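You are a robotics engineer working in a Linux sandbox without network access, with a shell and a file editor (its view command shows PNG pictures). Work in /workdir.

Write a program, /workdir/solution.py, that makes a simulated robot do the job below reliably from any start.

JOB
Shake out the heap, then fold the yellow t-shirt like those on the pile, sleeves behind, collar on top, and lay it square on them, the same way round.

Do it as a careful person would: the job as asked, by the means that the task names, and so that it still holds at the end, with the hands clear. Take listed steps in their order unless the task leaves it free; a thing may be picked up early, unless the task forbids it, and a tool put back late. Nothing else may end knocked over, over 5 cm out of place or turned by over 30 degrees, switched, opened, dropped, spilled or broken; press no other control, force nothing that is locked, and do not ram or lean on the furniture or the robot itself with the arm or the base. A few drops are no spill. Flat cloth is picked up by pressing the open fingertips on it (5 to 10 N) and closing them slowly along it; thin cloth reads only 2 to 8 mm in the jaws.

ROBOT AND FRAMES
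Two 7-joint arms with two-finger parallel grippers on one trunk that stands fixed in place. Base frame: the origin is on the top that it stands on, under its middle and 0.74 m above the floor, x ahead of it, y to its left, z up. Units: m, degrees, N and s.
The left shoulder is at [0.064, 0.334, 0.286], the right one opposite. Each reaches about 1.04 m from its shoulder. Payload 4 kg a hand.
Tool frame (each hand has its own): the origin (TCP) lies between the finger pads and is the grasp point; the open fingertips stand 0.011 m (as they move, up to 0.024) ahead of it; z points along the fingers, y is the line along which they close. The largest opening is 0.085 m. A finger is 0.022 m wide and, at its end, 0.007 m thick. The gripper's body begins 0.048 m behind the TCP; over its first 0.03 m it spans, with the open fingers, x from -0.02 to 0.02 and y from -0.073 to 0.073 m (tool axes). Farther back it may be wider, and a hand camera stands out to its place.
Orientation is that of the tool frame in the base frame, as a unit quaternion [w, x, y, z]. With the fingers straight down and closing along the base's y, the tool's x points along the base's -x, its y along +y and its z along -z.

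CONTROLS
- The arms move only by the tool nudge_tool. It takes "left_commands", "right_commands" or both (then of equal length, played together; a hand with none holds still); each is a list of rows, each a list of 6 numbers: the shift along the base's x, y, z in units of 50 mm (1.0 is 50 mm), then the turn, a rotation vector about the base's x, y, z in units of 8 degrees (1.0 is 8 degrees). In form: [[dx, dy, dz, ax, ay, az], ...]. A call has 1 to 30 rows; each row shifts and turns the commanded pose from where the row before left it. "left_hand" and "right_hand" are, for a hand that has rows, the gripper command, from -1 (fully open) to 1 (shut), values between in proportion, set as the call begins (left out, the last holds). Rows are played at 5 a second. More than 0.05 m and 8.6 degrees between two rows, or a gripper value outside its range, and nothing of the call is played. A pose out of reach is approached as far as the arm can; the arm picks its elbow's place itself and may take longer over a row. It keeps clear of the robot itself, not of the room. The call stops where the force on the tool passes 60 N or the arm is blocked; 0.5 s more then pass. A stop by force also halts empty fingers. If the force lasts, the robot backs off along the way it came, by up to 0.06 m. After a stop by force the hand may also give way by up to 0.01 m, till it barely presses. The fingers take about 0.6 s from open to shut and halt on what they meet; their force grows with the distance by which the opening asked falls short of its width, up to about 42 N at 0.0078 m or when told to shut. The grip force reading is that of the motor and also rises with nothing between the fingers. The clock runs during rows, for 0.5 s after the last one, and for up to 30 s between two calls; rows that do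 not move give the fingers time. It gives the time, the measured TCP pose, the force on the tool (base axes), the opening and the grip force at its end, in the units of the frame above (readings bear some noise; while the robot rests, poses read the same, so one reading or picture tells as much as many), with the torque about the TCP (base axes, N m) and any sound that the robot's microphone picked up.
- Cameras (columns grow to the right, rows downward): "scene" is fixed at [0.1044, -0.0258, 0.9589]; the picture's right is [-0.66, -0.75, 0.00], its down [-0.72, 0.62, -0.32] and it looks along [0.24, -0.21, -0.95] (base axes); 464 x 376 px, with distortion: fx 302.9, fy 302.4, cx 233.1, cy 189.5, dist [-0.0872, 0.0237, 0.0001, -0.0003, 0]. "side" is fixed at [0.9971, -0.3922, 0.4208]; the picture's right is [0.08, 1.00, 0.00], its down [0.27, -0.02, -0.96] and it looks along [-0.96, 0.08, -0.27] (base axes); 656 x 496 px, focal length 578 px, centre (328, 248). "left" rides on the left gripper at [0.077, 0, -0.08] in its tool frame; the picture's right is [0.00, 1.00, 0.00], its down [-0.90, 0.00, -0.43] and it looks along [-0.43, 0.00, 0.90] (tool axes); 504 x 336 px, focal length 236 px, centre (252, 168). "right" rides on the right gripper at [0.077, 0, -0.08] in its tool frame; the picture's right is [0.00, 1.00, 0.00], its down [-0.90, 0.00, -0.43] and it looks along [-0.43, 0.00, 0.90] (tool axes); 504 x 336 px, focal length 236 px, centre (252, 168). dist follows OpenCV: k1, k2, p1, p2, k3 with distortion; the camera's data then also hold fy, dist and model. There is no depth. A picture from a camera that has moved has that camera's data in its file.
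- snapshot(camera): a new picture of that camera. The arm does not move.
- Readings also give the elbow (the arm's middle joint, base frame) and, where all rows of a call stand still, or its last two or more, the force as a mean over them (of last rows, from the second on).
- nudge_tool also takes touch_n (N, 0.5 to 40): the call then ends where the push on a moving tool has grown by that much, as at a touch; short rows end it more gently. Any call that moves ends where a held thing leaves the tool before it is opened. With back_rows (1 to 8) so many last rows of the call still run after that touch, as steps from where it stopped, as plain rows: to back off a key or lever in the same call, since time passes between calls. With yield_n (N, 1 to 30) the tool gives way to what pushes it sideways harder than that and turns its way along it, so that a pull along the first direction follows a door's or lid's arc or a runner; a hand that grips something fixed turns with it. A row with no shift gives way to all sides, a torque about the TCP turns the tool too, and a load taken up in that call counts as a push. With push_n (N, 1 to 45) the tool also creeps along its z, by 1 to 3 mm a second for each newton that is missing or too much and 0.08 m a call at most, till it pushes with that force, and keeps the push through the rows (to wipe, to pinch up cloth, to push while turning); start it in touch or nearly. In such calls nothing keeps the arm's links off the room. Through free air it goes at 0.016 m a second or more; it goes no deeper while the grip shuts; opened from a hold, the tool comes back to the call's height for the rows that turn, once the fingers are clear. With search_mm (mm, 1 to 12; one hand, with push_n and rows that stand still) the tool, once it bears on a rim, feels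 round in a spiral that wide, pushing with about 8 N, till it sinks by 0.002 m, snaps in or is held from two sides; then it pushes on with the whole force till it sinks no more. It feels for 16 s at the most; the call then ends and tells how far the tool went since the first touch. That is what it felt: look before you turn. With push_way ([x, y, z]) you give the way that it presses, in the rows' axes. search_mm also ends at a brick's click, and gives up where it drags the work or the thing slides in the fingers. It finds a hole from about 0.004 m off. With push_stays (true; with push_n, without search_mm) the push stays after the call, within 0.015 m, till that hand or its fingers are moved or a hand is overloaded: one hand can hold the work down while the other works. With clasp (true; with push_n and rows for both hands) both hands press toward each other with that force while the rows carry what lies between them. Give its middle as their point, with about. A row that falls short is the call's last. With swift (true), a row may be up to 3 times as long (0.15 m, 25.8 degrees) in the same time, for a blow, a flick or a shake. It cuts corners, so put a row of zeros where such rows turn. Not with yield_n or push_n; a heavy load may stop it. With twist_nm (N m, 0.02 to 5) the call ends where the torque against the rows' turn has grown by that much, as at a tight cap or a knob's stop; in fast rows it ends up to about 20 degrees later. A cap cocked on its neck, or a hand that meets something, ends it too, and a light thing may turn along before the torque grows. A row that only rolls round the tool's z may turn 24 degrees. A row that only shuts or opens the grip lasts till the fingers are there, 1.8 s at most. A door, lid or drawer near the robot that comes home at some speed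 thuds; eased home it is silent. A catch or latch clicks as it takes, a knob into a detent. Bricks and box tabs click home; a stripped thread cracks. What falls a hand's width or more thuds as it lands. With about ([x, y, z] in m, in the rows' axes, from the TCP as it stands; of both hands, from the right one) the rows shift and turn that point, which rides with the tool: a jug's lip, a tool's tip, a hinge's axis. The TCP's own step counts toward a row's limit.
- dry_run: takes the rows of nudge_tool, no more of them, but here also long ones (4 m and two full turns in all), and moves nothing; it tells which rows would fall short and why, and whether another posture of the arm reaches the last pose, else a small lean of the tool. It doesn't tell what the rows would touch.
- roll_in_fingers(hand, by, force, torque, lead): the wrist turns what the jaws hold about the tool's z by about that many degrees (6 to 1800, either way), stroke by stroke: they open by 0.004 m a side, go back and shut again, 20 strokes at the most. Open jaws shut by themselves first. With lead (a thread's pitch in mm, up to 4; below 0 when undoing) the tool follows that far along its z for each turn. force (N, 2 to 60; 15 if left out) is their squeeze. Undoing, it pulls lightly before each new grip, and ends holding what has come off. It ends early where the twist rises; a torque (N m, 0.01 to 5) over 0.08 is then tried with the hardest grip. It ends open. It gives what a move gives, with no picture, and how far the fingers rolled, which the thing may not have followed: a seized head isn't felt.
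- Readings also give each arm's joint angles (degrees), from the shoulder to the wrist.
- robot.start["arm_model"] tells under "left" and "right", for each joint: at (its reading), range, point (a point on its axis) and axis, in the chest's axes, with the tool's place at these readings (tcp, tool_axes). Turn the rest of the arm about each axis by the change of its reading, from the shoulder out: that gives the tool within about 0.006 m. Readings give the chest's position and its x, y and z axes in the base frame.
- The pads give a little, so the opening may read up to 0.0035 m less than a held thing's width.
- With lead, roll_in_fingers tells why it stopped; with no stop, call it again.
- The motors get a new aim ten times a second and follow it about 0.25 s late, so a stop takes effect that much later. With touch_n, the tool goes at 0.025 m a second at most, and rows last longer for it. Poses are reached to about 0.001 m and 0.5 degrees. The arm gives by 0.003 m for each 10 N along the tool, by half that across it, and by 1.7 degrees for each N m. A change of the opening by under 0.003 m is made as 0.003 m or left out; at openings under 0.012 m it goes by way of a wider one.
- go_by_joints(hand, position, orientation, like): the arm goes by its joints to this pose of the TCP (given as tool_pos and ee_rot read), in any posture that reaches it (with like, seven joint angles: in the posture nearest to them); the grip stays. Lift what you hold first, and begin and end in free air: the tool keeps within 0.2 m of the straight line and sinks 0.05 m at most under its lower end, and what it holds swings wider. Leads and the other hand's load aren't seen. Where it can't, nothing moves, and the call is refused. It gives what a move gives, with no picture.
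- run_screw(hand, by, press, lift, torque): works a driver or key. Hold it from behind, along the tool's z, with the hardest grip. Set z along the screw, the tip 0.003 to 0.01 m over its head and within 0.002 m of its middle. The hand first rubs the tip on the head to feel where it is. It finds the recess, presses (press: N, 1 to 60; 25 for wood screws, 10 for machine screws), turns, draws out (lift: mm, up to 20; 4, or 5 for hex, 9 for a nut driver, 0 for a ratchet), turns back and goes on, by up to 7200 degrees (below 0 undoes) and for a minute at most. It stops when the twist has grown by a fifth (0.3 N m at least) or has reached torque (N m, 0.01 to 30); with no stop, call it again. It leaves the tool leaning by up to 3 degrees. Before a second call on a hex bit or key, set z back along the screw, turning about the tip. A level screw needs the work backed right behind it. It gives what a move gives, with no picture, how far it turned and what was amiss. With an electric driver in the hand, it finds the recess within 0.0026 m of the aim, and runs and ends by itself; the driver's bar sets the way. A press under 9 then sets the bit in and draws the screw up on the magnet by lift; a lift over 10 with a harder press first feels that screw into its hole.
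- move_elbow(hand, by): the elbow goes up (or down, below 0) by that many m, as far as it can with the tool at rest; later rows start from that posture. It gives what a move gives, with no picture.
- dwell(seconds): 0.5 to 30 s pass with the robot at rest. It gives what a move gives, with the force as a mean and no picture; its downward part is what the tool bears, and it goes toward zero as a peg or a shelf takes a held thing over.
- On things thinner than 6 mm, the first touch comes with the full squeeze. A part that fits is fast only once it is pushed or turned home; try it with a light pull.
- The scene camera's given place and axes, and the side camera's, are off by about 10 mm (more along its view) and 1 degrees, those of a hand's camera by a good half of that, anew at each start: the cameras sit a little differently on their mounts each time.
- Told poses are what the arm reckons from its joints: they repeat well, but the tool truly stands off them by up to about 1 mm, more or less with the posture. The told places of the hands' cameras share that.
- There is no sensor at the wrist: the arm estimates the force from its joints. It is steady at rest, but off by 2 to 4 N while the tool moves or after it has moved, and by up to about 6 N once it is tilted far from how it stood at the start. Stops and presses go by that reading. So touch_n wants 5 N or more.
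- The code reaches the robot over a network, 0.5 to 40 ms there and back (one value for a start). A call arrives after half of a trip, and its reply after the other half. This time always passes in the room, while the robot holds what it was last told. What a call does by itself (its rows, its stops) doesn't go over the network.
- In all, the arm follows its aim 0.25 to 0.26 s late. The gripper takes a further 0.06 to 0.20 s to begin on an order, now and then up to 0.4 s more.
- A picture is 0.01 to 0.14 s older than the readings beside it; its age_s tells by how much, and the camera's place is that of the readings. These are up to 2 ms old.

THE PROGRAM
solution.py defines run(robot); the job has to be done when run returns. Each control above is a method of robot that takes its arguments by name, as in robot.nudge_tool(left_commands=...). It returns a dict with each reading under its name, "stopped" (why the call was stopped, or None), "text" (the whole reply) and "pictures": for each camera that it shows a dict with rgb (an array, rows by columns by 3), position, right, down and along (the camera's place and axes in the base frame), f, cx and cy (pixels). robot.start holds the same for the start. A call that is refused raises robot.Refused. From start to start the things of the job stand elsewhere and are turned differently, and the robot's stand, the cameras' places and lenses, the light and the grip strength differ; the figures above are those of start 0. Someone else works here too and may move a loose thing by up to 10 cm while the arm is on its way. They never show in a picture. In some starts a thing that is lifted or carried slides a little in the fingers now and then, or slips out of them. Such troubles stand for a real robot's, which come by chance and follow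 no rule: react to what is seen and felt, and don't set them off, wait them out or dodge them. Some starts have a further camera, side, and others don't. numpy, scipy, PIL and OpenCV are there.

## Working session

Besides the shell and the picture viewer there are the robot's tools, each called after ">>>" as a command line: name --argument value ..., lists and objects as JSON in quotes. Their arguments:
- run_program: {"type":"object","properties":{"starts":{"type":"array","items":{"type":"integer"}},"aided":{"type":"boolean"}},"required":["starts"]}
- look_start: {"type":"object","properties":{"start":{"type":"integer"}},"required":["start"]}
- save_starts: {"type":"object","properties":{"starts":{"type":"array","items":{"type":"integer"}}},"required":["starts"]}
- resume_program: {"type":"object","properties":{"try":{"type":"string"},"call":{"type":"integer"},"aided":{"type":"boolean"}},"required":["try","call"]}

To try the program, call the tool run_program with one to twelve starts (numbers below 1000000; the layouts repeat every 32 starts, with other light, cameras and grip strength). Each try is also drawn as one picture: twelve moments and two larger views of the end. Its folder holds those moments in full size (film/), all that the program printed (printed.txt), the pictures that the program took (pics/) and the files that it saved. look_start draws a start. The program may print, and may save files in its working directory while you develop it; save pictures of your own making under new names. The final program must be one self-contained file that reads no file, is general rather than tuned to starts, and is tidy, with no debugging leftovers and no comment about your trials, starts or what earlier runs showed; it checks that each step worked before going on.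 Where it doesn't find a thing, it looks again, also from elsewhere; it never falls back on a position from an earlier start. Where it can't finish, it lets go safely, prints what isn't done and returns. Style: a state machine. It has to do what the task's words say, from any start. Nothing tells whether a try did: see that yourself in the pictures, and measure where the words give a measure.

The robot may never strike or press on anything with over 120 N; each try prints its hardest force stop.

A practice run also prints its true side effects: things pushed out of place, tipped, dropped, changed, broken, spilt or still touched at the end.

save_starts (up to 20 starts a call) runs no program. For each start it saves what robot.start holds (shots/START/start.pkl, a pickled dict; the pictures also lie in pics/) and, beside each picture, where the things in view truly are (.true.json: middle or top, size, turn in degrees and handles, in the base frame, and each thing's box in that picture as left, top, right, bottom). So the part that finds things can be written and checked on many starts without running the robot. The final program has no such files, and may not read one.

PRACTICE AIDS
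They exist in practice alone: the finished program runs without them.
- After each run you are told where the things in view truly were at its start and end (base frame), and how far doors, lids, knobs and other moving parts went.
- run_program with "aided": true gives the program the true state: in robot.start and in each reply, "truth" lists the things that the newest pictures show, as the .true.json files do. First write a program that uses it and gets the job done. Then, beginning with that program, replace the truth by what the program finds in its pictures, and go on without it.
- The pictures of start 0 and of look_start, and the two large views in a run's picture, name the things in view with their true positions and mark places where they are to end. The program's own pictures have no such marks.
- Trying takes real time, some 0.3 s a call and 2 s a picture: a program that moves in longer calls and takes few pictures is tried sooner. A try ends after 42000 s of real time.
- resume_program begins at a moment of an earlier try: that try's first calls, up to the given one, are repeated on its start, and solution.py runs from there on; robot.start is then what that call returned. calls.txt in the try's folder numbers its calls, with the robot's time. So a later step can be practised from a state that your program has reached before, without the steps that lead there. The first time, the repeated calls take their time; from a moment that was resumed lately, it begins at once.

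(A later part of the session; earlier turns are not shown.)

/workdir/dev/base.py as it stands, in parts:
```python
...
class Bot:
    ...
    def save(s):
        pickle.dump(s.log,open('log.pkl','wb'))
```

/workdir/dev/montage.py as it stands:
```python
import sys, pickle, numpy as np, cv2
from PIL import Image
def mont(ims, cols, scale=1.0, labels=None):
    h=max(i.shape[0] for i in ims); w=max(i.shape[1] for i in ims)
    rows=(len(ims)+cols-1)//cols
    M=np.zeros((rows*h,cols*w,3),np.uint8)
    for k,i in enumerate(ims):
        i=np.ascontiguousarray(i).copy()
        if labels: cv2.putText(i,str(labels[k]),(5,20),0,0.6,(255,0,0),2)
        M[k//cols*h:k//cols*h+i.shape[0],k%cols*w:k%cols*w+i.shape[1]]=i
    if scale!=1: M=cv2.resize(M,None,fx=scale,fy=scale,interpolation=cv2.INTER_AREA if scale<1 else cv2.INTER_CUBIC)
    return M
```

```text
truly, at the end (base frame, m): yellow t-shirt middle [0.307, -0.165, 0.029], its own corners (two of the hem, then the upper outer ends) [[0.387, -0.167, 0.002], [0.311, -0.185, 0.001], [0.289, -0.064, 0.001], [0.367, -0.235, 0.003]], the middle of its top edge [0.214, -0.11, 0.002], 17% lying open; folded blue t-shirt middle [0.329, 0.34, 0.031], turned 88.0 degrees; folded green t-shirt middle [0.32, 0.339, 0.01], turned 86.0 degrees
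d pose now lies on the row's line, as far along as the tool got
9 grip t 9.7 real 34 stop None
      l [0.411, 0.11, 0.379, 93.748, 11.14, 2.152] 0.0851 [-0.2, -0.5, -1.2] [-6.3, 52.3, -116.8, 84.3, 63.2, 117.4, 175.4]
      r [0.3, -0.47, 0.022, 0.115, 0.0, -0.115] 0.0432 [1.0, -0.9, 6.2] [-30.4, 32.3, 0.0, 138.1, 0.7, 9.5, 29.7]
10 grip t 15.2 real 51 stop None
      l [0.411, 0.11, 0.379, 93.748, 11.14, 2.152] 0.0851 [-0.1, -0.5, -1.1] [-6.3, 52.3, -116.8, 84.3, 63.2, 117.4, 175.4]
      r [0.3, -0.47, 0.024, 0.115, 0.0, -0.115] 0.0216 [-0.7, 0.8, 6.8] [-30.6, 31.9, -0.2, 138.0, 0.7, 10.0, 29.8]
11 grip t 16.3 real 55 stop None
      l [0.411, 0.11, 0.379, 93.748, 11.14, 2.152] 0.0851 [-0.2, -0.5, -1.2] [-6.3, 52.3, -116.8, 84.3, 63.2, 117.4, 175.5]
      r [0.3, -0.47, 0.024, 0.0, 0.0, 0.0] 0.0 [-0.5, 1.3, 6.7] [-30.7, 32.0, -0.2, 137.9, 0.7, 10.1, 29.8]
time: 16.3
left_tool_pos: [0.4111, 0.1105, 0.3792]
left_ee_rot: [0.058, 0.68, 0.726, 0.08]
left_ft_force: [-0.2, -0.5, -1.2]
left_moment: [0.24, -0.16, 0.1]
left_opening: 0.0851
left_grip_force: 0.1
left_joint angles: [-6.3, 52.3, -116.8, 84.3, 63.2, 117.4, 175.5]
left_elbow: [0.3859, 0.3809, 0.5481]
right_tool_pos: [0.3002, -0.47, 0.0237]
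right_ee_rot: [0.0, 1.0, 0.0, 0.0]
right_ft_force: [-0.5, 1.3, 6.7]
right_moment: [-0.09, 0.06, 0.0]
right_opening: 0.0
right_grip_force: 17.1
right_joint angles: [-30.7, 32.0, -0.2, 137.9, 0.7, 10.1, 29.8]
right_elbow: [0.2489, -0.448, 0.643]
right joints allow a turn about the tool's z of: [290.0, -220.0]
chest position: [0.0, 0.0001, 0.286]
chest axes: [[1.0, 0.0, 0.0001], [0.0, 1.0, -0.0001], [-0.0001, 0.0001, 1.0]]
12 move t 17.8 real 60 stop None
      l [0.411, 0.11, 0.379, 93.748, 11.057, 2.23] 0.0851 [-0.3, -0.5, -1.3] [-6.3, 52.3, -116.7, 84.3, 63.2, 117.4, 175.5]
      r [0.3, -0.47, 0.248, 0.0, 0.344, -0.115] 0.0848 [0.8, -0.7, 1.0] [-31.2, -0.1, -0.6, 118.5, -0.1, 61.4, 30.6]
13 move t 20.9 real 143 stop None
      l [0.411, 0.11, 0.379, 93.748, 11.14, 2.152] 0.0851 [-0.4, -0.4, -1.4] [-6.3, 52.3, -116.8, 84.3, 63.2, 117.4, 175.5]
      r [0.311, -0.152, 0.07, -0.229, -0.458, 0.001] 0.0848 [-1.1, -0.2, -0.2] [18.0, 27.5, -22.2, 129.8, 22.4, 26.6, -58.4]
14 grip t 24.6 real 450 stop None
      l [0.411, 0.11, 0.379, 93.748, 11.14, 2.152] 0.0851 [-0.4, -0.3, -1.4] [-6.3, 52.3, -116.7, 84.3, 63.2, 117.4, 175.5]
      r [0.31, -0.15, 0.07, -0.229, -0.344, -0.228] 0.0083 [-0.3, -0.8, 0.6] [18.5, 27.6, -22.0, 129.5, 22.4, 26.9, -58.7]
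clock 1798669072.2116613

start 10: the program ran to its end; ended at 21 s after 14 calls; force stops 0; side effects: tw tee is still touched; picture: runs/005_start10/film.png
truly, at the start (base frame, m): yellow t-shirt middle [0.306, -0.162, 0.035], its own corners (two of the hem, then the upper outer ends) [[0.387, -0.167, 0.002], [0.311, -0.185, 0.001], [0.289, -0.064, 0.001], [0.367, -0.235, 0.003]], the middle of its top edge [0.215, -0.109, 0.002], 17% lying open; blue plug middle [0.345, -0.614, 0.006], turned 90.0 degrees; red plug middle [0.307, -0.626, 0.006], turned 90.0 degrees; yellow plug middle [0.269, -0.614, 0.006], turned 90.0 degrees; brown plug middle [0.231, -0.626, 0.006], turned 90.0 degrees; green plug middle [0.193, -0.602, 0.006], turned 90.0 degrees
truly, at the end (base frame, m): yellow t-shirt middle [0.307, -0.164, 0.029], its own corners (two of the hem, then the upper outer ends) [[0.387, -0.167, 0.002], [0.311, -0.185, 0.001], [0.289, -0.064, 0.001], [0.367, -0.235, 0.003]], the middle of its top edge [0.214, -0.11, 0.002], 17% lying open; folded blue t-shirt middle [0.29, 0.334, 0.031], turned 119.0 degrees; folded green t-shirt middle [0.284, 0.326, 0.01], turned 116.0 degrees
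 line, as far along as the tool got
9 grip t 9.6 real 33 stop None
      l [0.411, 0.106, 0.38, 93.911, 11.298, 2.173] 0.0851 [-0.5, -0.7, 0.2] [-5.5, 52.2, -116.4, 83.9, 63.4, 117.4, 175.2]
      r [0.3, -0.471, 0.022, -0.115, -0.115, 0.0] 0.0431 [-0.7, -1.2, 6.7] [-33.7, 32.6, -4.1, 137.7, 12.8, 10.1, 17.5]
10 grip t 11.4 real 38 stop None
      l [0.411, 0.106, 0.38, 93.911, 11.298, 2.173] 0.0851 [-0.6, -0.7, 0.1] [-5.5, 52.2, -116.4, 83.9, 63.4, 117.4, 175.2]
      r [0.3, -0.471, 0.024, -0.115, 0.229, -0.229] 0.0213 [-0.3, -0.9, 8.6] [-33.5, 32.1, -3.9, 137.9, 12.9, 9.9, 17.4]
11 grip t 12.8 real 43 stop None
      l [0.411, 0.106, 0.38, 93.911, 11.298, 2.173] 0.0851 [-0.5, -0.8, 0.2] [-5.5, 52.2, -116.4, 83.9, 63.4, 117.4, 175.2]
      r [0.301, -0.47, 0.024, -0.115, -0.0, -0.115] 0.0 [0.0, 0.1, 6.4] [-33.7, 32.2, -4.2, 137.7, 12.8, 10.4, 17.4]
time: 12.8
left_tool_pos: [0.4106, 0.106, 0.3796]
left_ee_rot: [0.059, 0.679, 0.727, 0.081]
left_ft_force: [-0.5, -0.8, 0.2]
left_moment: [0.14, -0.24, 0.17]
left_opening: 0.0851
left_grip_force: 0.1
left_joint angles: [-5.5, 52.2, -116.4, 83.9, 63.4, 117.4, 175.2]
left_elbow: [0.3862, 0.3761, 0.548]
right_tool_pos: [0.301, -0.4705, 0.0237]
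right_ee_rot: [0.001, 1.0, -0.001, 0.0]
right_ft_force: [0.0, 0.1, 6.4]
right_moment: [0.01, 0.0, -0.02]
right_opening: 0.0
right_grip_force: 25.3
right_joint angles: [-33.7, 32.2, -4.2, 137.7, 12.8, 10.4, 17.4]
right_elbow: [0.2429, -0.4592, 0.6418]
right joints allow a turn about the tool's z of: [280.0, -220.0]
chest position: [0.0, -0.0, 0.2858]
chest axes: [[1.0, 0.0, 0.0001], [0.0, 1.0, -0.0001], [-0.0001, 0.0001, 1.0]]
12 move t 14.2 real 49 stop None
      l [0.411, 0.106, 0.38, 93.826, 11.13, 2.158] 0.0851 [-0.6, -0.6, 0.1] [-5.5, 52.2, -116.4, 83.9, 63.4, 117.4, 175.2]
      r [0.298, -0.47, 0.248, -0.115, 0.229, -0.344] 0.0851 [0.0, 0.1, -0.9] [-43.8, 0.0, -13.4, 118.2, 0.3, 61.4, 30.2]
13 move t 17.5 real 147 stop None
      l [0.411, 0.106, 0.38, 93.911, 11.298, 2.173] 0.0851 [-0.6, -0.8, -0.2] [-5.5, 52.2, -116.4, 83.9, 63.4, 117.4, 175.2]
      r [0.311, -0.151, 0.07, -0.229, -0.229, 0.115] 0.0851 [-0.8, 0.4, 1.0] [15.4, 28.2, -25.7, 129.8, 26.2, 27.0, -62.3]
14 grip t 20.8 real 431 stop None
      l [0.411, 0.106, 0.38, 93.911, 11.298, 2.173] 0.0851 [-0.6, -0.8, -0.1] [-5.5, 52.2, -116.4, 83.9, 63.4, 117.4, 175.2]
      r [0.311, -0.15, 0.07, -0.229, -0.344, 0.001] 0.0081 [0.2, -1.1, 0.5] [15.7, 28.2, -25.6, 129.6, 26.1, 27.3, -62.4]
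clock 1798669104.954577

start 12: the program ran to its end; ended at 20 s after 14 calls; force stops 0; side effects: tw tee is still touched; picture: runs/005_start12/film.png
truly, at the start (base frame, m): yellow t-shirt middle [0.324, -0.142, 0.035], its own corners (two of the hem, then the upper outer ends) [[0.243, -0.137, 0.002], [0.319, -0.119, 0.001], [0.341, -0.24, 0.001], [0.263, -0.069, 0.003]], the middle of its top edge [0.415, -0.195, 0.002], 17% lying open; blue plug middle [0.345, -0.614, 0.006], turned 90.0 degrees; red plug middle [0.307, -0.626, 0.006], turned 90.0 degrees; yellow plug middle [0.269, -0.614, 0.006], turned 90.0 degrees; brown plug middle [0.231, -0.626, 0.006], turned 90.0 degrees; green plug middle [0.193, -0.602, 0.006], turned 90.0 degrees; folded blue t-shirt middle [0.391, 0.222, 0.031], turned 97.0 degrees; folded green t-shirt middle [0.378, 0.213, 0.01], turned 94.0 degrees
truly, at the end (base frame, m): yellow t-shirt middle [0.323, -0.14, 0.03], its own corners (two of the hem, then the upper outer ends) [[0.243, -0.138, 0.002], [0.319, -0.12, 0.002], [0.34, -0.24, 0.001], [0.263, -0.069, 0.003]], the middle of its top edge [0.417, -0.191, 0.002], 17% lying open; folded blue t-shirt middle [0.391, 0.222, 0.031], turned 97.0 degrees; folded green t-shirt middle [0.378, 0.213, 0.01], turned 94.0 degrees
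n the row's line, as far along as the tool got
9 grip t 9.2 real 32 stop None
      l [0.412, 0.132, 0.379, 95.05, 11.019, 2.517] 0.0853 [0.6, -1.8, 0.9] [-9.9, 52.4, -118.4, 86.2, 62.2, 117.5, 175.2]
      r [0.299, -0.47, 0.022, 0.344, -0.229, -0.001] 0.0428 [-1.8, 0.6, 6.2] [-36.6, 32.8, -8.2, 137.7, 24.8, 10.9, 5.5]
10 grip t 10.9 real 37 stop None
      l [0.412, 0.132, 0.379, 95.05, 11.019, 2.517] 0.0853 [0.7, -1.8, 0.9] [-10.0, 52.4, -118.4, 86.2, 62.2, 117.5, 175.2]
      r [0.3, -0.471, 0.024, 0.115, 0.0, -0.115] 0.022 [-0.5, -0.1, 8.7] [-36.9, 32.4, -8.4, 137.7, 24.7, 11.1, 5.6]
11 grip t 11.8 real 40 stop None
      l [0.412, 0.132, 0.379, 95.05, 11.019, 2.517] 0.0853 [0.6, -1.8, 0.9] [-9.9, 52.4, -118.4, 86.2, 62.2, 117.5, 175.2]
      r [0.3, -0.47, 0.024, 0.229, 0.115, -0.114] 0.0 [-0.3, 2.5, 6.3] [-36.9, 32.4, -8.5, 137.7, 24.7, 11.1, 5.6]
time: 11.8
left_tool_pos: [0.4119, 0.1324, 0.3786]
left_ee_rot: [0.056, 0.672, 0.734, 0.081]
left_ft_force: [0.6, -1.8, 0.9]
left_moment: [0.35, 0.21, 0.1]
left_opening: 0.0853
left_grip_force: 0.1
left_joint angles: [-9.9, 52.4, -118.4, 86.2, 62.2, 117.5, 175.2]
left_elbow: [0.3831, 0.4019, 0.547]
right_tool_pos: [0.3003, -0.4703, 0.0241]
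right_ee_rot: [0.001, 1.0, 0.002, 0.001]
right_ft_force: [-0.3, 2.5, 6.3]
right_moment: [-0.11, -0.02, -0.02]
right_opening: 0.0
right_grip_force: 25.5
right_joint angles: [-36.9, 32.4, -8.5, 137.7, 24.7, 11.1, 5.6]
right_elbow: [0.2372, -0.4688, 0.641]
right joints allow a turn about the tool's z of: [280.0, -220.0]
chest position: [-0.0001, 0.0001, 0.2858]
chest axes: [[1.0, 0.0, 0.0001], [0.0, 1.0, -0.0001], [-0.0001, 0.0001, 1.0]]
12 move t 13.3 real 45 stop None
      l [0.412, 0.132, 0.378, 95.05, 11.019, 2.517] 0.0853 [0.7, -1.6, 0.7] [-9.9, 52.4, -118.3, 86.1, 62.2, 117.6, 175.2]
      r [0.3, -0.47, 0.248, 0.0, 0.115, -0.344] 0.0853 [0.9, 0.7, -0.1] [-52.1, 0.6, -21.8, 117.7, 0.4, 61.5, 30.1]
13 move t 16.5 real 142 stop None
      l [0.412, 0.132, 0.378, 95.05, 11.019, 2.517] 0.0853 [1.2, -1.7, 0.6] [-10.0, 52.4, -118.3, 86.2, 62.2, 117.5, 175.2]
      r [0.311, -0.15, 0.07, -0.115, -0.343, 0.344] 0.0853 [0.1, 0.3, 1.2] [13.5, 28.7, -28.1, 129.7, 28.3, 27.4, -64.3]
14 grip t 20.0 real 432 stop None
      l [0.412, 0.132, 0.379, 95.05, 11.019, 2.517] 0.0853 [1.2, -1.8, 0.6] [-10.0, 52.4, -118.3, 86.2, 62.2, 117.5, 175.2]
      r [0.31, -0.15, 0.07, -0.115, -0.344, 0.23] 0.0071 [0.1, 0.2, 1.3] [13.7, 28.6, -28.1, 129.7, 28.1, 27.7, -64.3]
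clock 1798669105.783214

start 18: the program ran to its end; ended at 21 s after 14 calls; force stops 0; side effects: tw tee is still touched; picture: runs/005_start18/film.png
truly, at the start (base frame, m): yellow t-shirt middle [0.305, -0.14, 0.037], its own corners (two of the hem, then the upper outer ends) [[0.293, -0.072, 0.002], [0.323, -0.117, 0.002], [0.315, -0.25, 0.001], [0.242, -0.126, 0.005]], the middle of its top edge [0.298, -0.174, 0.058], 16% lying open; blue plug middle [0.345, -0.614, 0.006], turned 90.0 degrees; red plug middle [0.307, -0.626, 0.006], turned 90.0 degrees; yellow plug middle [0.269, -0.614, 0.006], turned 90.0 degrees; brown plug middle [0.231, -0.626, 0.006], turned 90.0 degrees; folded blue t-shirt middle [0.378, 0.231, 0.031], turned 99.0 degrees; green plug middle [0.193, -0.602, 0.006], turned 90.0 degrees; folded green t-shirt middle [0.366, 0.219, 0.01], turned 97.0 degrees
truly, at the end (base frame, m): yellow t-shirt middle [0.305, -0.144, 0.032], its own corners (two of the hem, then the upper outer ends) [[0.293, -0.072, 0.003], [0.323, -0.117, 0.002], [0.317, -0.257, 0.001], [0.24, -0.128, 0.005]], the middle of its top edge [0.299, -0.155, 0.041], 17% lying open; folded blue t-shirt middle [0.378, 0.231, 0.031], turned 99.0 degrees; folded green t-shirt middle [0.366, 0.219, 0.01], turned 97.0 degrees
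11, 0.135, 0.37, 93.989, 11.104, 2.822] 0.0852 [0.9, -1.0, 0.1] [-10.1, 53.3, -118.5, 87.8, 62.5, 117.4, 175.1]
      r [0.3, -0.47, 0.022, 0.229, 0.0, -0.115] 0.0432 [-4.0, -0.2, 7.8] [-31.3, 32.4, -1.2, 138.1, 4.4, 9.6, 26.1]
10 grip t 10.8 real 39 stop stopped in row 1 (right hand): the held thing left the tool; the commanded pose is now the measured one
      l [0.411, 0.135, 0.37, 93.989, 11.181, 2.906] 0.0852 [0.8, -0.9, 0.1] [-10.1, 53.3, -118.5, 87.8, 62.5, 117.4, 175.1]
      r [0.301, -0.469, 0.024, 0.229, 0.0, -0.115] 0.0211 [-2.9, 0.4, -0.5] [-31.2, 31.9, -1.3, 137.9, 4.4, 10.1, 26.0]
11 grip t 11.9 real 43 stop None
      l [0.411, 0.135, 0.37, 93.989, 11.181, 2.906] 0.0852 [1.0, -0.9, 0.0] [-10.1, 53.3, -118.5, 87.8, 62.5, 117.4, 175.1]
      r [0.301, -0.469, 0.024, 0.344, 0.0, -0.115] 0.0 [-2.8, -0.1, 0.6] [-31.1, 32.0, -1.3, 137.9, 4.4, 10.1, 26.0]
time: 11.9
left_tool_pos: [0.411, 0.1351, 0.3703]
left_ee_rot: [0.054, 0.679, 0.728, 0.085]
left_ft_force: [1.0, -0.9, 0.0]
left_moment: [0.22, 0.29, 0.03]
left_opening: 0.0852
left_grip_force: 0.2
left_joint angles: [-10.1, 53.3, -118.5, 87.8, 62.5, 117.4, 175.1]
left_elbow: [0.3861, 0.4028, 0.5419]
right_tool_pos: [0.301, -0.469, 0.024]
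right_ee_rot: [0.001, 1.0, 0.003, 0.0]
right_ft_force: [-2.8, -0.1, 0.6]
right_moment: [0.01, -0.54, 0.04]
right_opening: 0.0
right_grip_force: 16.6
right_joint angles: [-31.1, 32.0, -1.3, 137.9, 4.4, 10.1, 26.0]
right_elbow: [0.2481, -0.45, 0.643]
right joints allow a turn about the tool's z of: [280.0, -220.0]
chest position: [-0.0002, 0.0001, 0.2856]
chest axes: [[1.0, 0.0, 0.0], [0.0, 1.0, 0.0], [0.0, 0.0, 1.0]]
12 move t 13.4 real 48 stop None
      l [0.411, 0.135, 0.37, 93.989, 11.181, 2.906] 0.0852 [0.7, -0.8, 0.1] [-10.1, 53.3, -118.5, 87.8, 62.5, 117.4, 175.1]
      r [0.3, -0.469, 0.249, -0.344, 0.229, -0.001] 0.0852 [-1.7, -0.4, -0.4] [-34.9, 0.0, -4.3, 118.0, -0.1, 61.9, 30.3]
13 move t 16.6 real 124 stop None
      l [0.411, 0.135, 0.37, 93.989, 11.181, 2.906] 0.0852 [0.8, -0.8, 0.0] [-10.1, 53.3, -118.5, 87.8, 62.5, 117.4, 175.1]
      r [0.31, -0.151, 0.07, 0.115, -0.0, 0.229] 0.0852 [-1.3, 0.0, -0.1] [15.9, 28.0, -25.3, 130.1, 26.2, 26.6, -62.1]
14 grip t 20.9 real 527 stop None
      l [0.411, 0.135, 0.37, 93.989, 11.181, 2.906] 0.0852 [0.8, -0.7, 0.0] [-10.1, 53.3, -118.5, 87.8, 62.5, 117.4, 175.1]
      r [0.31, -0.15, 0.07, 0.115, -0.229, -0.0] 0.0108 [-1.1, -0.8, -0.4] [16.1, 28.1, -25.3, 129.8, 25.9, 27.0, -62.0]
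clock 1798669149.4679751

start 20: the program ran to its end; ended at 20 s after 14 calls; force stops 0; side effects: tw tee is still touched; picture: runs/005_start20/film.png
truly, at the start (base frame, m): yellow t-shirt middle [0.306, -0.162, 0.035], its own corners (two of the hem, then the upper outer ends) [[0.387, -0.167, 0.002], [0.311, -0.185, 0.001], [0.289, -0.064, 0.001], [0.367, -0.235, 0.003]], the middle of its top edge [0.215, -0.109, 0.002], 17% lying open; blue plug middle [0.345, -0.614, 0.006], turned 90.0 degrees; red plug middle [0.307, -0.626, 0.006], turned 90.0 degrees; yellow plug middle [0.269, -0.614, 0.006], turned 90.0 degrees; brown plug middle [0.231, -0.626, 0.006], turned 90.0 degrees; green plug middle [0.193, -0.602, 0.006], turned 90.0 degrees
truly, at the end (base frame, m): yellow t-shirt middle [0.306, -0.165, 0.029], its own corners (two of the hem, then the upper outer ends) [[0.387, -0.167, 0.002], [0.311, -0.185, 0.001], [0.289, -0.064, 0.001], [0.367, -0.235, 0.003]], the middle of its top edge [0.214, -0.11, 0.002], 17% lying open; folded blue t-shirt middle [0.276, 0.348, 0.031], turned 100.0 degrees
e now lies on the row's line, as far along as the tool got
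9 grip t 9.4 real 33 stop None
      l [0.411, 0.112, 0.379, 93.911, 11.298, 2.173] 0.0851 [2.5, 1.1, -0.2] [-6.5, 52.4, -117.0, 84.6, 63.2, 117.5, 175.3]
      r [0.3, -0.47, 0.022, -0.115, 0.0, 0.115] 0.0423 [-1.6, 1.6, 7.9] [-31.9, 32.4, -1.8, 138.0, 5.3, 9.7, 25.1]
10 grip t 10.6 real 37 stop None
      l [0.411, 0.112, 0.379, 93.911, 11.298, 2.173] 0.0851 [2.5, 1.2, -0.2] [-6.5, 52.4, -117.0, 84.6, 63.2, 117.5, 175.3]
      r [0.3, -0.469, 0.024, 0.0, 0.0, 0.0] 0.0221 [0.2, 2.9, 9.5] [-31.6, 32.0, -1.7, 137.9, 5.2, 10.1, 24.9]
11 grip t 11.7 real 41 stop None
      l [0.411, 0.112, 0.379, 93.911, 11.298, 2.173] 0.0851 [2.5, 1.2, -0.2] [-6.5, 52.3, -117.0, 84.6, 63.2, 117.5, 175.3]
      r [0.301, -0.47, 0.024, -0.115, 0.0, 0.0] 0.0 [1.3, 1.2, 4.7] [-31.9, 32.0, -1.8, 137.8, 5.2, 10.2, 25.0]
time: 11.7
left_tool_pos: [0.4106, 0.1121, 0.3788]
left_ee_rot: [0.059, 0.679, 0.727, 0.081]
left_ft_force: [2.5, 1.2, -0.2]
left_moment: [-0.12, 0.3, -0.01]
left_opening: 0.0851
left_grip_force: 0.1
left_joint angles: [-6.5, 52.3, -117.0, 84.6, 63.2, 117.5, 175.3]
left_elbow: [0.3859, 0.3821, 0.5469]
right_tool_pos: [0.3007, -0.4696, 0.0237]
right_ee_rot: [0.0, 1.0, -0.001, 0.0]
right_ft_force: [1.3, 1.2, 4.7]
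right_moment: [0.1, 0.47, 0.21]
right_opening: 0.0
right_grip_force: 27.7
right_joint angles: [-31.9, 32.0, -1.8, 137.8, 5.2, 10.2, 25.0]
right_elbow: [0.2471, -0.4521, 0.6429]
right joints allow a turn about the tool's z of: [280.0, -220.0]
chest position: [0.0, 0.0002, 0.2857]
chest axes: [[1.0, 0.0, 0.0001], [0.0, 1.0, -0.0001], [-0.0001, 0.0001, 1.0]]
12 move t 13.2 real 45 stop None
      l [0.411, 0.112, 0.379, 93.826, 11.208, 2.241] 0.0851 [2.5, 1.2, -0.2] [-6.4, 52.4, -117.0, 84.6, 63.2, 117.5, 175.3]
      r [0.299, -0.47, 0.248, 0.229, 0.115, -0.344] 0.0848 [-0.1, -0.7, -0.1] [-35.5, 0.0, -5.2, 118.2, 0.3, 61.6, 30.4]
13 move t 16.4 real 141 stop None
      l [0.411, 0.112, 0.379, 93.826, 11.292, 2.163] 0.0851 [2.5, 1.2, 0.0] [-6.5, 52.3, -117.0, 84.6, 63.2, 117.4, 175.3]
      r [0.31, -0.151, 0.07, 0.115, -0.114, -0.115] 0.0848 [0.5, 0.7, 0.8] [16.7, 27.9, -24.3, 129.9, 25.4, 26.7, -61.4]
14 grip t 19.6 real 435 stop None
      l [0.411, 0.112, 0.379, 93.826, 11.292, 2.163] 0.0851 [2.5, 1.2, 0.0] [-6.5, 52.3, -117.0, 84.6, 63.2, 117.4, 175.3]
      r [0.311, -0.151, 0.07, 0.229, -0.114, -0.115] 0.0076 [-0.1, 0.5, 1.0] [16.7, 27.9, -24.3, 129.8, 25.2, 26.8, -61.2]
clock 1798669058.1124516

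start 22: the program ran to its end; ended at 20 s after 14 calls; force stops 0; side effects: tw tee is still touched; picture: runs/005_start22/film.png
truly, at the start (base frame, m): yellow t-shirt middle [0.305, -0.14, 0.037], its own corners (two of the hem, then the upper outer ends) [[0.293, -0.072, 0.002], [0.323, -0.117, 0.002], [0.315, -0.25, 0.001], [0.242, -0.126, 0.005]], the middle of its top edge [0.298, -0.174, 0.058], 16% lying open; blue plug middle [0.345, -0.614, 0.006], turned 90.0 degrees; red plug middle [0.307, -0.626, 0.006], turned 90.0 degrees; yellow plug middle [0.269, -0.614, 0.006], turned 90.0 degrees; brown plug middle [0.231, -0.626, 0.006], turned 90.0 degrees; green plug middle [0.193, -0.602, 0.006], turned 90.0 degrees
truly, at the end (base frame, m): yellow t-shirt middle [0.306, -0.144, 0.033], its own corners (two of the hem, then the upper outer ends) [[0.293, -0.072, 0.003], [0.323, -0.117, 0.002], [0.316, -0.257, 0.001], [0.241, -0.127, 0.006]], the middle of its top edge [0.301, -0.153, 0.045], 17% lying open; folded blue t-shirt middle [0.395, 0.256, 0.031], turned 96.0 degrees; folded green t-shirt middle [0.383, 0.247, 0.01], turned 93.0 degrees
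ong as the tool got
9 grip t 9.0 real 30 stop None
      l [0.41, 0.123, 0.378, 93.748, 11.14, 2.152] 0.0851 [0.7, -1.0, -0.1] [-8.5, 52.5, -118.1, 85.8, 62.6, 117.4, 175.6]
      r [0.3, -0.47, 0.022, 0.344, -0.228, -0.23] 0.0431 [-0.8, -0.3, 8.1] [105.4, -50.6, 119.8, 139.5, 79.8, 43.2, -49.2]
10 grip t 11.3 real 37 stop None
      l [0.41, 0.123, 0.378, 93.748, 11.14, 2.152] 0.0851 [0.9, -1.0, -0.2] [-8.5, 52.5, -118.1, 85.8, 62.6, 117.4, 175.6]
      r [0.3, -0.469, 0.024, 0.229, 0.001, -0.344] 0.0216 [0.9, 1.1, 8.4] [105.4, -50.2, 119.4, 139.6, 79.6, 43.2, -49.6]
11 grip t 12.4 real 41 stop None
      l [0.41, 0.123, 0.378, 93.748, 11.14, 2.152] 0.0851 [0.8, -1.0, -0.2] [-8.5, 52.5, -118.1, 85.8, 62.6, 117.4, 175.6]
      r [0.3, -0.469, 0.024, 0.229, 0.0, -0.229] 0.0 [-1.7, 2.4, 8.7] [105.3, -50.3, 119.4, 139.6, 79.5, 43.2, -49.4]
time: 12.4
left_tool_pos: [0.41, 0.123, 0.3784]
left_ee_rot: [0.058, 0.68, 0.726, 0.08]
left_ft_force: [0.8, -1.0, -0.2]
left_moment: [0.02, 0.08, -0.03]
left_opening: 0.0851
left_grip_force: 0.1
left_joint angles: [-8.5, 52.5, -118.1, 85.8, 62.6, 117.4, 175.6]
left_elbow: [0.3841, 0.3929, 0.547]
right_tool_pos: [0.2999, -0.4688, 0.0237]
right_ee_rot: [0.002, 1.0, 0.002, 0.0]
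right_ft_force: [-1.7, 2.4, 8.7]
right_moment: [-0.06, 0.08, 0.08]
right_opening: 0.0
right_grip_force: 19.7
right_joint angles: [105.3, -50.3, 119.4, 139.6, 79.5, 43.2, -49.4]
right_elbow: [0.159, -0.6351, 0.5591]
right joints allow a turn about the tool's z of: [190.0, -230.0]
chest position: [-0.0001, -0.0001, 0.2858]
chest axes: [[1.0, 0.0, 0.0001], [0.0, 1.0, -0.0002], [-0.0001, 0.0002, 1.0]]
12 move t 13.9 real 46 stop None
      l [0.41, 0.123, 0.378, 93.748, 11.062, 2.068] 0.0851 [1.0, -1.0, -0.2] [-8.5, 52.5, -118.0, 85.8, 62.5, 117.4, 175.6]
      r [0.299, -0.471, 0.247, -0.344, 0.229, -0.115] 0.0851 [1.2, -2.7, -3.3] [75.4, -36.2, 71.6, 120.0, 35.5, 75.7, -18.0]
13 move t 17.0 real 100 stop None
      l [0.41, 0.123, 0.378, 93.748, 11.14, 2.152] 0.0851 [-0.6, -0.5, -0.9] [-8.5, 52.4, -118.1, 85.8, 62.6, 117.4, 175.6]
      r [0.31, -0.15, 0.07, 0.115, -0.229, -0.229] 0.0851 [1.1, 0.0, -0.4] [175.3, -34.9, 129.8, 131.6, 49.4, 35.3, -83.6]
14 grip t 19.5 real 327 stop None
      l [0.41, 0.123, 0.378, 93.748, 11.14, 2.152] 0.0851 [-0.7, -0.5, -0.8] [-8.5, 52.5, -118.1, 85.8, 62.6, 117.4, 175.6]
      r [0.311, -0.15, 0.071, 0.115, -0.344, 0.229] 0.0092 [-0.4, 1.3, -1.0] [174.8, -34.8, 129.5, 131.6, 49.1, 35.1, -83.0]
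clock 1798669006.2655404
```

```bash
cd /workdir; head -22 runs/005_start0/printed.txt | cut -c1-200; python3 - <<'E'
import sys,glob; sys.path.insert(0,'dev')
from montage import *
ims=[]
for s in [0,1,4,10,12,20]:
    L=pickle.load(open(f'runs/005_start{s}/log.pkl','rb'))
    ims.append(L[1][2]['rgb'])
for s in [4,12,21,25,17,30]:
    ims.append(pickle.load(open(f'shots/{s}/start.pkl','rb'))['pictures']['left']['rgb'])
out=[]
for im in ims:
    f=cv2.GaussianBlur(im.astype(np.float32),(0,0),0.8)+6
    y=np.log(f[...,1]/f[...,2]); r=np.log(f[...,0]/f[...,1])
    sc=y-1.5*np.abs(r-0.15)
    out+= [im, cv2.applyColorMap(np.clip(sc*200,0,255).astype(np.uint8),cv2.COLORMAP_JET)[...,::-1]]
Image.fromarray(mont(out,6,0.6)).save('view/a.png')
E
```

```text
clock 1798668623.0205646
[ 4.52100000e-01 -8.17000000e-02  3.23100000e-01  1.79885408e+02
 -1.14591406e-04 -1.14591406e-01] [ 4.43300000e-01 -6.08300000e-01  2.70100000e-01 -1.80000000e+02
  0.00000000e+00 -1.14591521e-01]
1 move t 3.0 real 10 stop None
      l [0.418, 0.085, 0.359, 89.511, 12.662, -0.054] 0.0853 [0.9, -1.1, 0.2] [-2.4, 56.9, -118.7, 86.7, 68.7, 117.5, 175.6]
      r [0.406, -0.34, 0.424, -67.284, 15.618, -0.178] 0.0853 [0.8, -1.5, -0.4] [-6.5, -6.8, -3.6, 93.5, -1.0, 77.7, -64.3]
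2 snap left  real 11
      truth [[0.243, -0.138, 0.002], [0.319, -0.119, 0.001], [0.341, -0.24, 0.001], [0.263, -0.069, 0.003]] [0.415, -0.195, 0.002] 0.17 0.127
3 snap right  real 12
      truth [[0.243, -0.138, 0.002], [0.319, -0.119, 0.001], [0.341, -0.24, 0.001], [0.263, -0.069, 0.003]] [0.415, -0.195, 0.002] 0.17 0.127
4 move t 4.0 real 16 stop None
      l [0.404, 0.118, 0.356, 90.081, 11.359, 3.579] 0.0853 [0.9, -0.1, 1.2] [-6.4, 54.6, -117.5, 89.4, 63.5, 117.4, 175.2]
      r [0.374, -0.309, 0.43, -75.102, 10.95, -8.562] 0.0853 [1.9, -1.4, 0.3] [-2.6, -6.5, -14.4, 91.4, 9.0, 85.9, -86.8]
5 snap left  real 17
      truth [[0.243, -0.138, 0.002], [0.319, -0.119, 0.001], [0.341, -0.24, 0.001], [0.263, -0.069, 0.003]] [0.415, -0.195, 0.002] 0.17 0.127
6 snap right  real 18
      truth [[0.243, -0.138, 0.002], [0.319, -0.119, 0.001], [0.341, -0.24, 0.001], [0.263, -0.069, 0.003]] [0.415, -0.195, 0.002] 0.17 0.127
7 move t 6.7 real 26 stop None
      l [0.404, 0.117, 0.356, 90.081, 11.359, 3.579] 0.0853 [1.1, -0.3, 1.1] [-6.4, 54.6, -117.4, 89.3, 63.5, 117.4, 175.2]
      r [0.3, -0.47, 0.039, 0.0, -0.344, 0.0] 0.0428 [2.4, -0.7, 1.5] [-37.4, 29.5, -9.3, 136.9, 18.6, 15.0, 11.3]
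8 move t 8.2 real 32 stop stopped in row 1 (right hand): the force on the tool changed by as much as was asked; the commanded pose now lies on the row's line, as far along as the tool got
```

View /workdir/view/a.png

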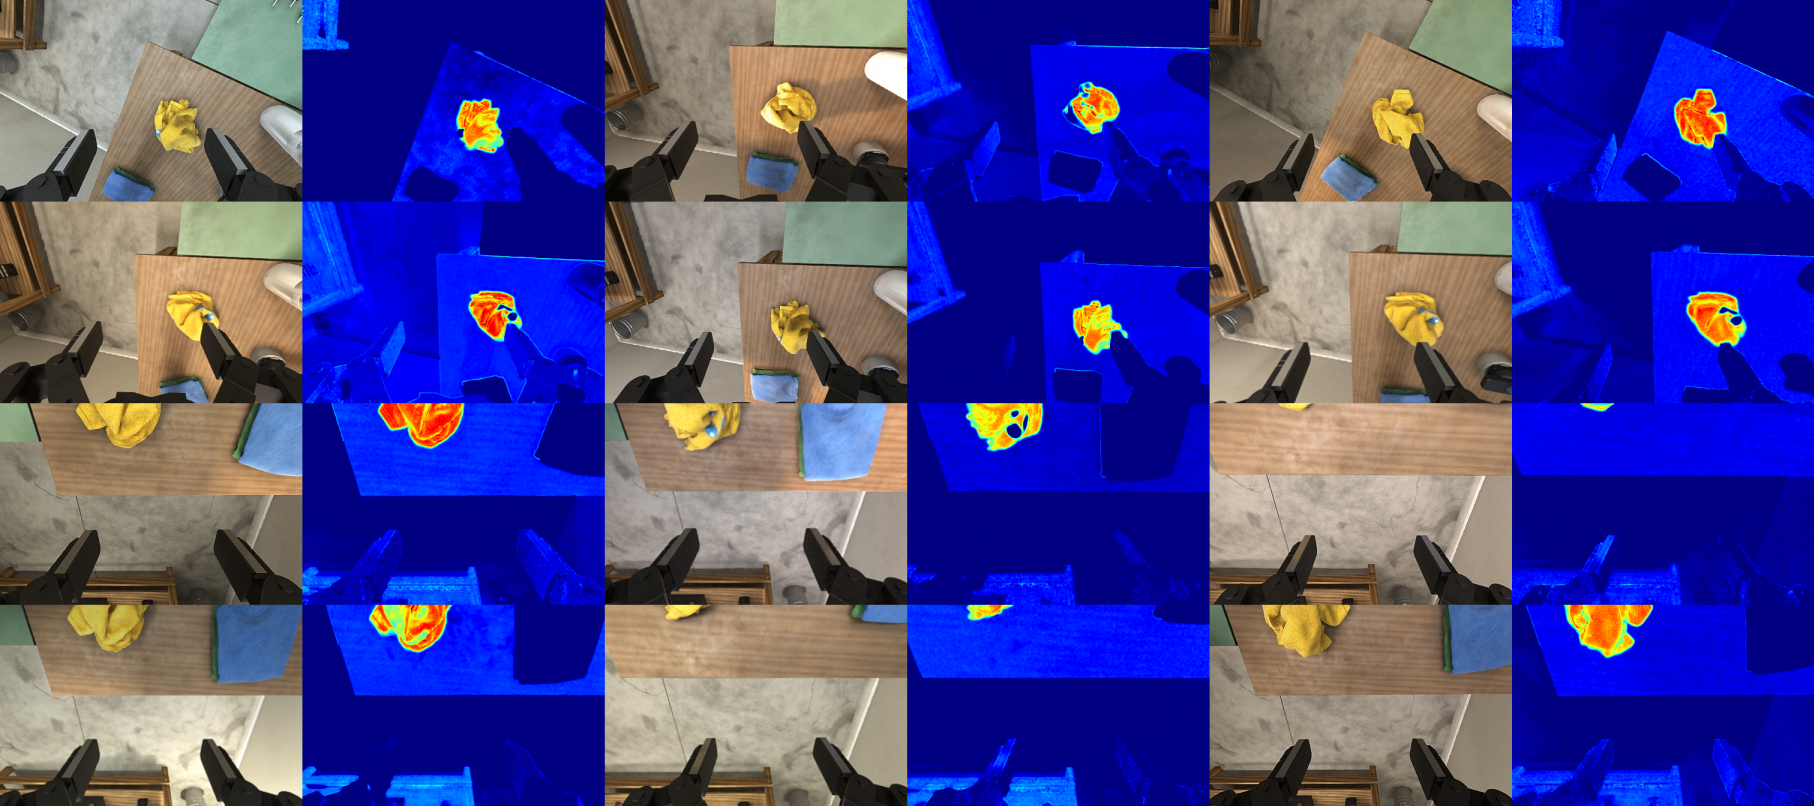

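```bash
cd /workdir; cat > dev/kin.py <<'E'
import pickle, numpy as np
from scipy.spatial.transform import Rotation as Rot
AM=pickle.load(open('/workdir/shots/0/start.pkl','rb'))['arm_model']
CH=np.array([0,0,0.2859])
R0 = Rot.from_quat([1, 0, 0, 0])
def orient(yaw, tx, ty):
    return Rot.from_rotvec([ty, -tx, 0], degrees=True) * Rot.from_euler("z", yaw, degrees=True) * R0
def rodr(a,t):
    K=np.array([[0,-a[2],a[1]],[a[2],0,-a[0]],[-a[1],a[0],0]])
    return np.eye(3)+np.sin(t)*K+(1-np.cos(t))*K@K
class Arm:
    def __init__(s,h):
        m=AM[h]; s.q0=np.radians(m['at']); s.lim=np.radians(m['range']); s.pt=np.array(m['point'])+CH
        s.ax=np.array(m['axis']); s.ax/=np.linalg.norm(s.ax,axis=1)[:,None]
        s.tcp=np.array(m['tcp'])+CH; s.R=Rot.from_matrix(np.array(m['tool_axes']).T).as_matrix()
    def fk(s,q):
        R=np.eye(3); t=np.zeros(3); P=[];A=[]
        for i in range(7):
            P.append(R@s.pt[i]+t); A.append(R@s.ax[i])
            r=rodr(s.ax[i],q[i]-s.q0[i]); t=t+R@(s.pt[i]-r@s.pt[i]); R=R@r
        return R@s.tcp+t,R@s.R,np.array(P),np.array(A)
    def step(s,q,p,R,ref=None,k=0.0,w=None,iters=4,damp=1e-4):
        for _ in range(iters):
            x,Q,P,A=s.fk(q)
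            e=np.r_[p-x,0.3*Rot.from_matrix(R@Q.T).as_rotvec()]
            J=np.r_[np.cross(A,x-P).T,0.3*A.T]
            W=np.ones(7) if w is None else np.array(w,float)
            for _ in range(3):
                Jp=(W[:,None]*J.T)@np.linalg.inv((J*W)@J.T+damp*np.eye(6))
                dq=Jp@e
                if ref is not None: dq+=(np.eye(7)-Jp@J)@(k*(ref-q)*(W>0))
                bad=((q+dq<s.lim[:,0])|(q+dq>s.lim[:,1]))&(W>0)&((q<=s.lim[:,0]+1e-6)|(q>=s.lim[:,1]-1e-6))
                if not bad.any(): break
                W=W*~bad
            dq*=min(1,0.3/max(1e-9,np.abs(dq).max()))
            q=np.clip(q+dq,s.lim[:,0],s.lim[:,1])
        return q
ARMS={h:Arm(h) for h in('left','right')}
E
cat > dev/fitik.py <<'E'
import sys,re,glob; sys.path.insert(0,'dev')
from kin import *
np.set_printoptions(precision=1,suppress=True,linewidth=200)
D=[]
for f in sorted(glob.glob('runs/005_*/printed.txt')):
    rows=[]
    for l in open(f):
        if l.startswith('      r ['):
            a=re.findall(r'\[([^\]]*)\]',l); rows.append((np.array(eval(a[0])),np.radians(eval(a[2]))))
    D.append((f,rows[1],rows[2])); D.append((f,rows[-4],rows[-3]))
    D.append((f,rows[-3],rows[-2]))
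A=ARMS['right']
def run(a,b,via,**k):
    q=a[1].copy(); pts=[a[0]]+via+[b[0]]
    for u,v in zip(pts,pts[1:]):
        for t in np.linspace(0,1,16)[1:]:
            x=u+(v-u)*t; q=A.step(q,x[:3],orient(*x[3:]).as_matrix(),iters=2,**k)
    return q
for i,(f,a,b) in enumerate(D[:24]):
    via=[np.array([0.31,-0.15,0.2,0,0,0])] if i%3==2 else []
    print(f[9:17],np.degrees(a[1]),np.degrees(b[1]),np.degrees(run(a,b,via)-b[1]), np.round(np.linalg.norm(A.fk(b[1])[0]-b[0][:3])*1000,1))
E
python3 dev/fitik.py
```

```text
start0/p [ -2.6  -6.5 -14.4  91.4   9.   85.9 -86.8] [-37.4  29.5  -9.3 136.9  18.6  15.   11.3] [  7.5  -0.5   9.9   0.2 -19.   -0.9  19.5] 0.8
start0/p [-35.3  32.3  -6.5 137.7  19.9  10.8  10.2] [-51.6   0.6 -21.  117.7   0.2  61.5  30.6] [-1.2 -0.1 -1.2  0.1 -0.  -0.2 -0.1] 0.6
start0/p [-51.6   0.6 -21.  117.7   0.2  61.5  30.6] [ 13.9  28.7 -28.1 129.5  28.5  27.9 -64.7] [-4.8  1.7 -6.9 -0.1  6.7  2.  -7. ] 1.0
start1/p [  17.2   -8.4    2.5   92.4   10.9   89.5 -104.3] [-31.2  29.   -0.9 137.5   2.1  13.6  28.8] [  9.    0.2  11.8   0.3 -23.6   0.9  24.3] 1.0
start1/p [-30.7  31.9  -0.6 138.1   2.1   9.9  28.3] [-32.3   0.1  -1.7 118.5   0.2  61.1  30.2] [-0.4 -0.1 -0.4  0.2  0.  -0.2 -0. ] 0.9
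start1/p [-32.3   0.1  -1.7 118.5   0.2  61.1  30.2] [ 17.7  27.4 -22.7 129.7  22.9  26.7 -58.7] [-1.2  0.4 -1.6 -0.   1.7  0.4 -1.9] 0.5
start10/ [  0.8  -7.2  -7.2  88.9   8.6  90.9 -97.3] [-35.2  29.2  -6.1 137.2  12.   14.1  18.2] [  7.5  -0.3   9.8   0.4 -19.7  -0.3  20.2] 1.2
start10/ [-33.7  32.2  -4.2 137.7  12.8  10.4  17.4] [-43.8   0.  -13.4 118.2   0.3  61.4  30.2] [-0.8  0.  -0.6  0.1 -0.1 -0.1  0.2] 0.9
start10/ [-43.8   0.  -13.4 118.2   0.3  61.4  30.2] [ 15.4  28.2 -25.7 129.8  26.2  27.  -62.3] [-3.8  1.2 -5.3 -0.2  5.3  1.4 -5.5] 0.6
start12/ [  -4.5   -6.1  -19.4   91.8   12.1   90.7 -104.7] [-39.3  29.6 -11.8 136.9  23.1  15.4   6.9] [  7.1  -0.7   9.3   0.3 -17.3  -1.2  17.8] 0.4
start12/ [-36.9  32.4  -8.5 137.7  24.7  11.1   5.6] [-52.1   0.6 -21.8 117.7   0.4  61.5  30.1] [-5.8  0.2 -5.9 -0.1  0.3 -0.1 -0.3] 0.5
start12/ [-52.1   0.6 -21.8 117.7   0.4  61.5  30.1] [ 13.5  28.7 -28.1 129.7  28.3  27.4 -64.3] [-5.   1.8 -7.2 -0.3  6.9  2.2 -7.2] 0.6
start18/ [  24.6   -4.7    3.1   88.7   14.4   94.3 -110.3] [-32.2  28.9  -2.2 137.3   4.   13.9  26.5] [  9.8  -0.1  12.7   0.4 -24.8   0.9  25.5] 1.0
start18/ [-31.1  32.   -1.3 137.9   4.4  10.1  26. ] [-34.9   0.   -4.3 118.   -0.1  61.9  30.3] [-0.3  0.  -0.4  0.1 -0.  -0.2 -0.1] 0.9
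start18/ [-34.9   0.   -4.3 118.   -0.1  61.9  30.3] [ 15.9  28.  -25.3 130.1  26.2  26.6 -62.1] [-0.3 -0.  -0.4  0.   0.4  0.  -0.4] 0.4
start2/p [  21.8   -2.6    4.    90.5   14.4   89.6 -107.5] [-34.5  29.   -5.5 137.3  11.7  14.   18.3] [  9.8  -0.3  12.8   0.4 -25.4   0.1  26. ] 0.4
start2/p [-33.9  32.2  -4.5 137.7  12.4  10.5  18.1] [-44.2   0.3 -13.5 117.9   0.   61.6  30.9] [-0.9 -0.1 -0.9  0.   0.   0.   0. ] 0.7
start2/p [-44.2   0.3 -13.5 117.9   0.   61.6  30.9] [ 15.8  28.3 -25.8 129.6  26.5  27.3 -63.3] [-3.7  1.1 -5.3 -0.2  5.2  1.5 -5.5] 0.8
start20/ [  23.7   -4.9   10.2   91.    11.2   87.3 -103.5] [-30.8  28.9  -1.3 137.5   5.1  13.6  24.7] [ 10.    0.2  13.2   0.2 -25.9   1.1  26.7] 0.8
start20/ [-31.9  32.   -1.8 137.8   5.2  10.2  25. ] [-35.5   0.   -5.2 118.2   0.3  61.6  30.4] [-0.7  0.  -0.7  0.1 -0.  -0.2  0.1] 0.7
start20/ [-35.5   0.   -5.2 118.2   0.3  61.6  30.4] [ 16.7  27.9 -24.3 129.9  25.4  26.7 -61.4] [-1.2  0.3 -1.9 -0.1  1.7  0.5 -1.9] 0.9
start22/ [  41.1   -5.5   16.    92.6   15.8   91.7 -114.5] [103.8 -47.7 116.6 139.1  74.3  43.9 -45.5] [-119.6   76.9  -98.5   -1.  -105.4  -27.9  107.7] 0.7
start22/ [105.3 -50.3 119.4 139.6  79.5  43.2 -49.4] [ 75.4 -36.2  71.6 120.   35.5  75.7 -18. ] [-1.6  2.5  1.1  0.1 -1.9 -1.8  3.1] 1.0
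start22/ [ 75.4 -36.2  71.6 120.   35.5  75.7 -18. ] [175.3 -34.9 129.8 131.6  49.4  35.3 -83.6] [-0.3 -0.3 -0.9  0.   0.8  0.5 -1. ] 0.8
```

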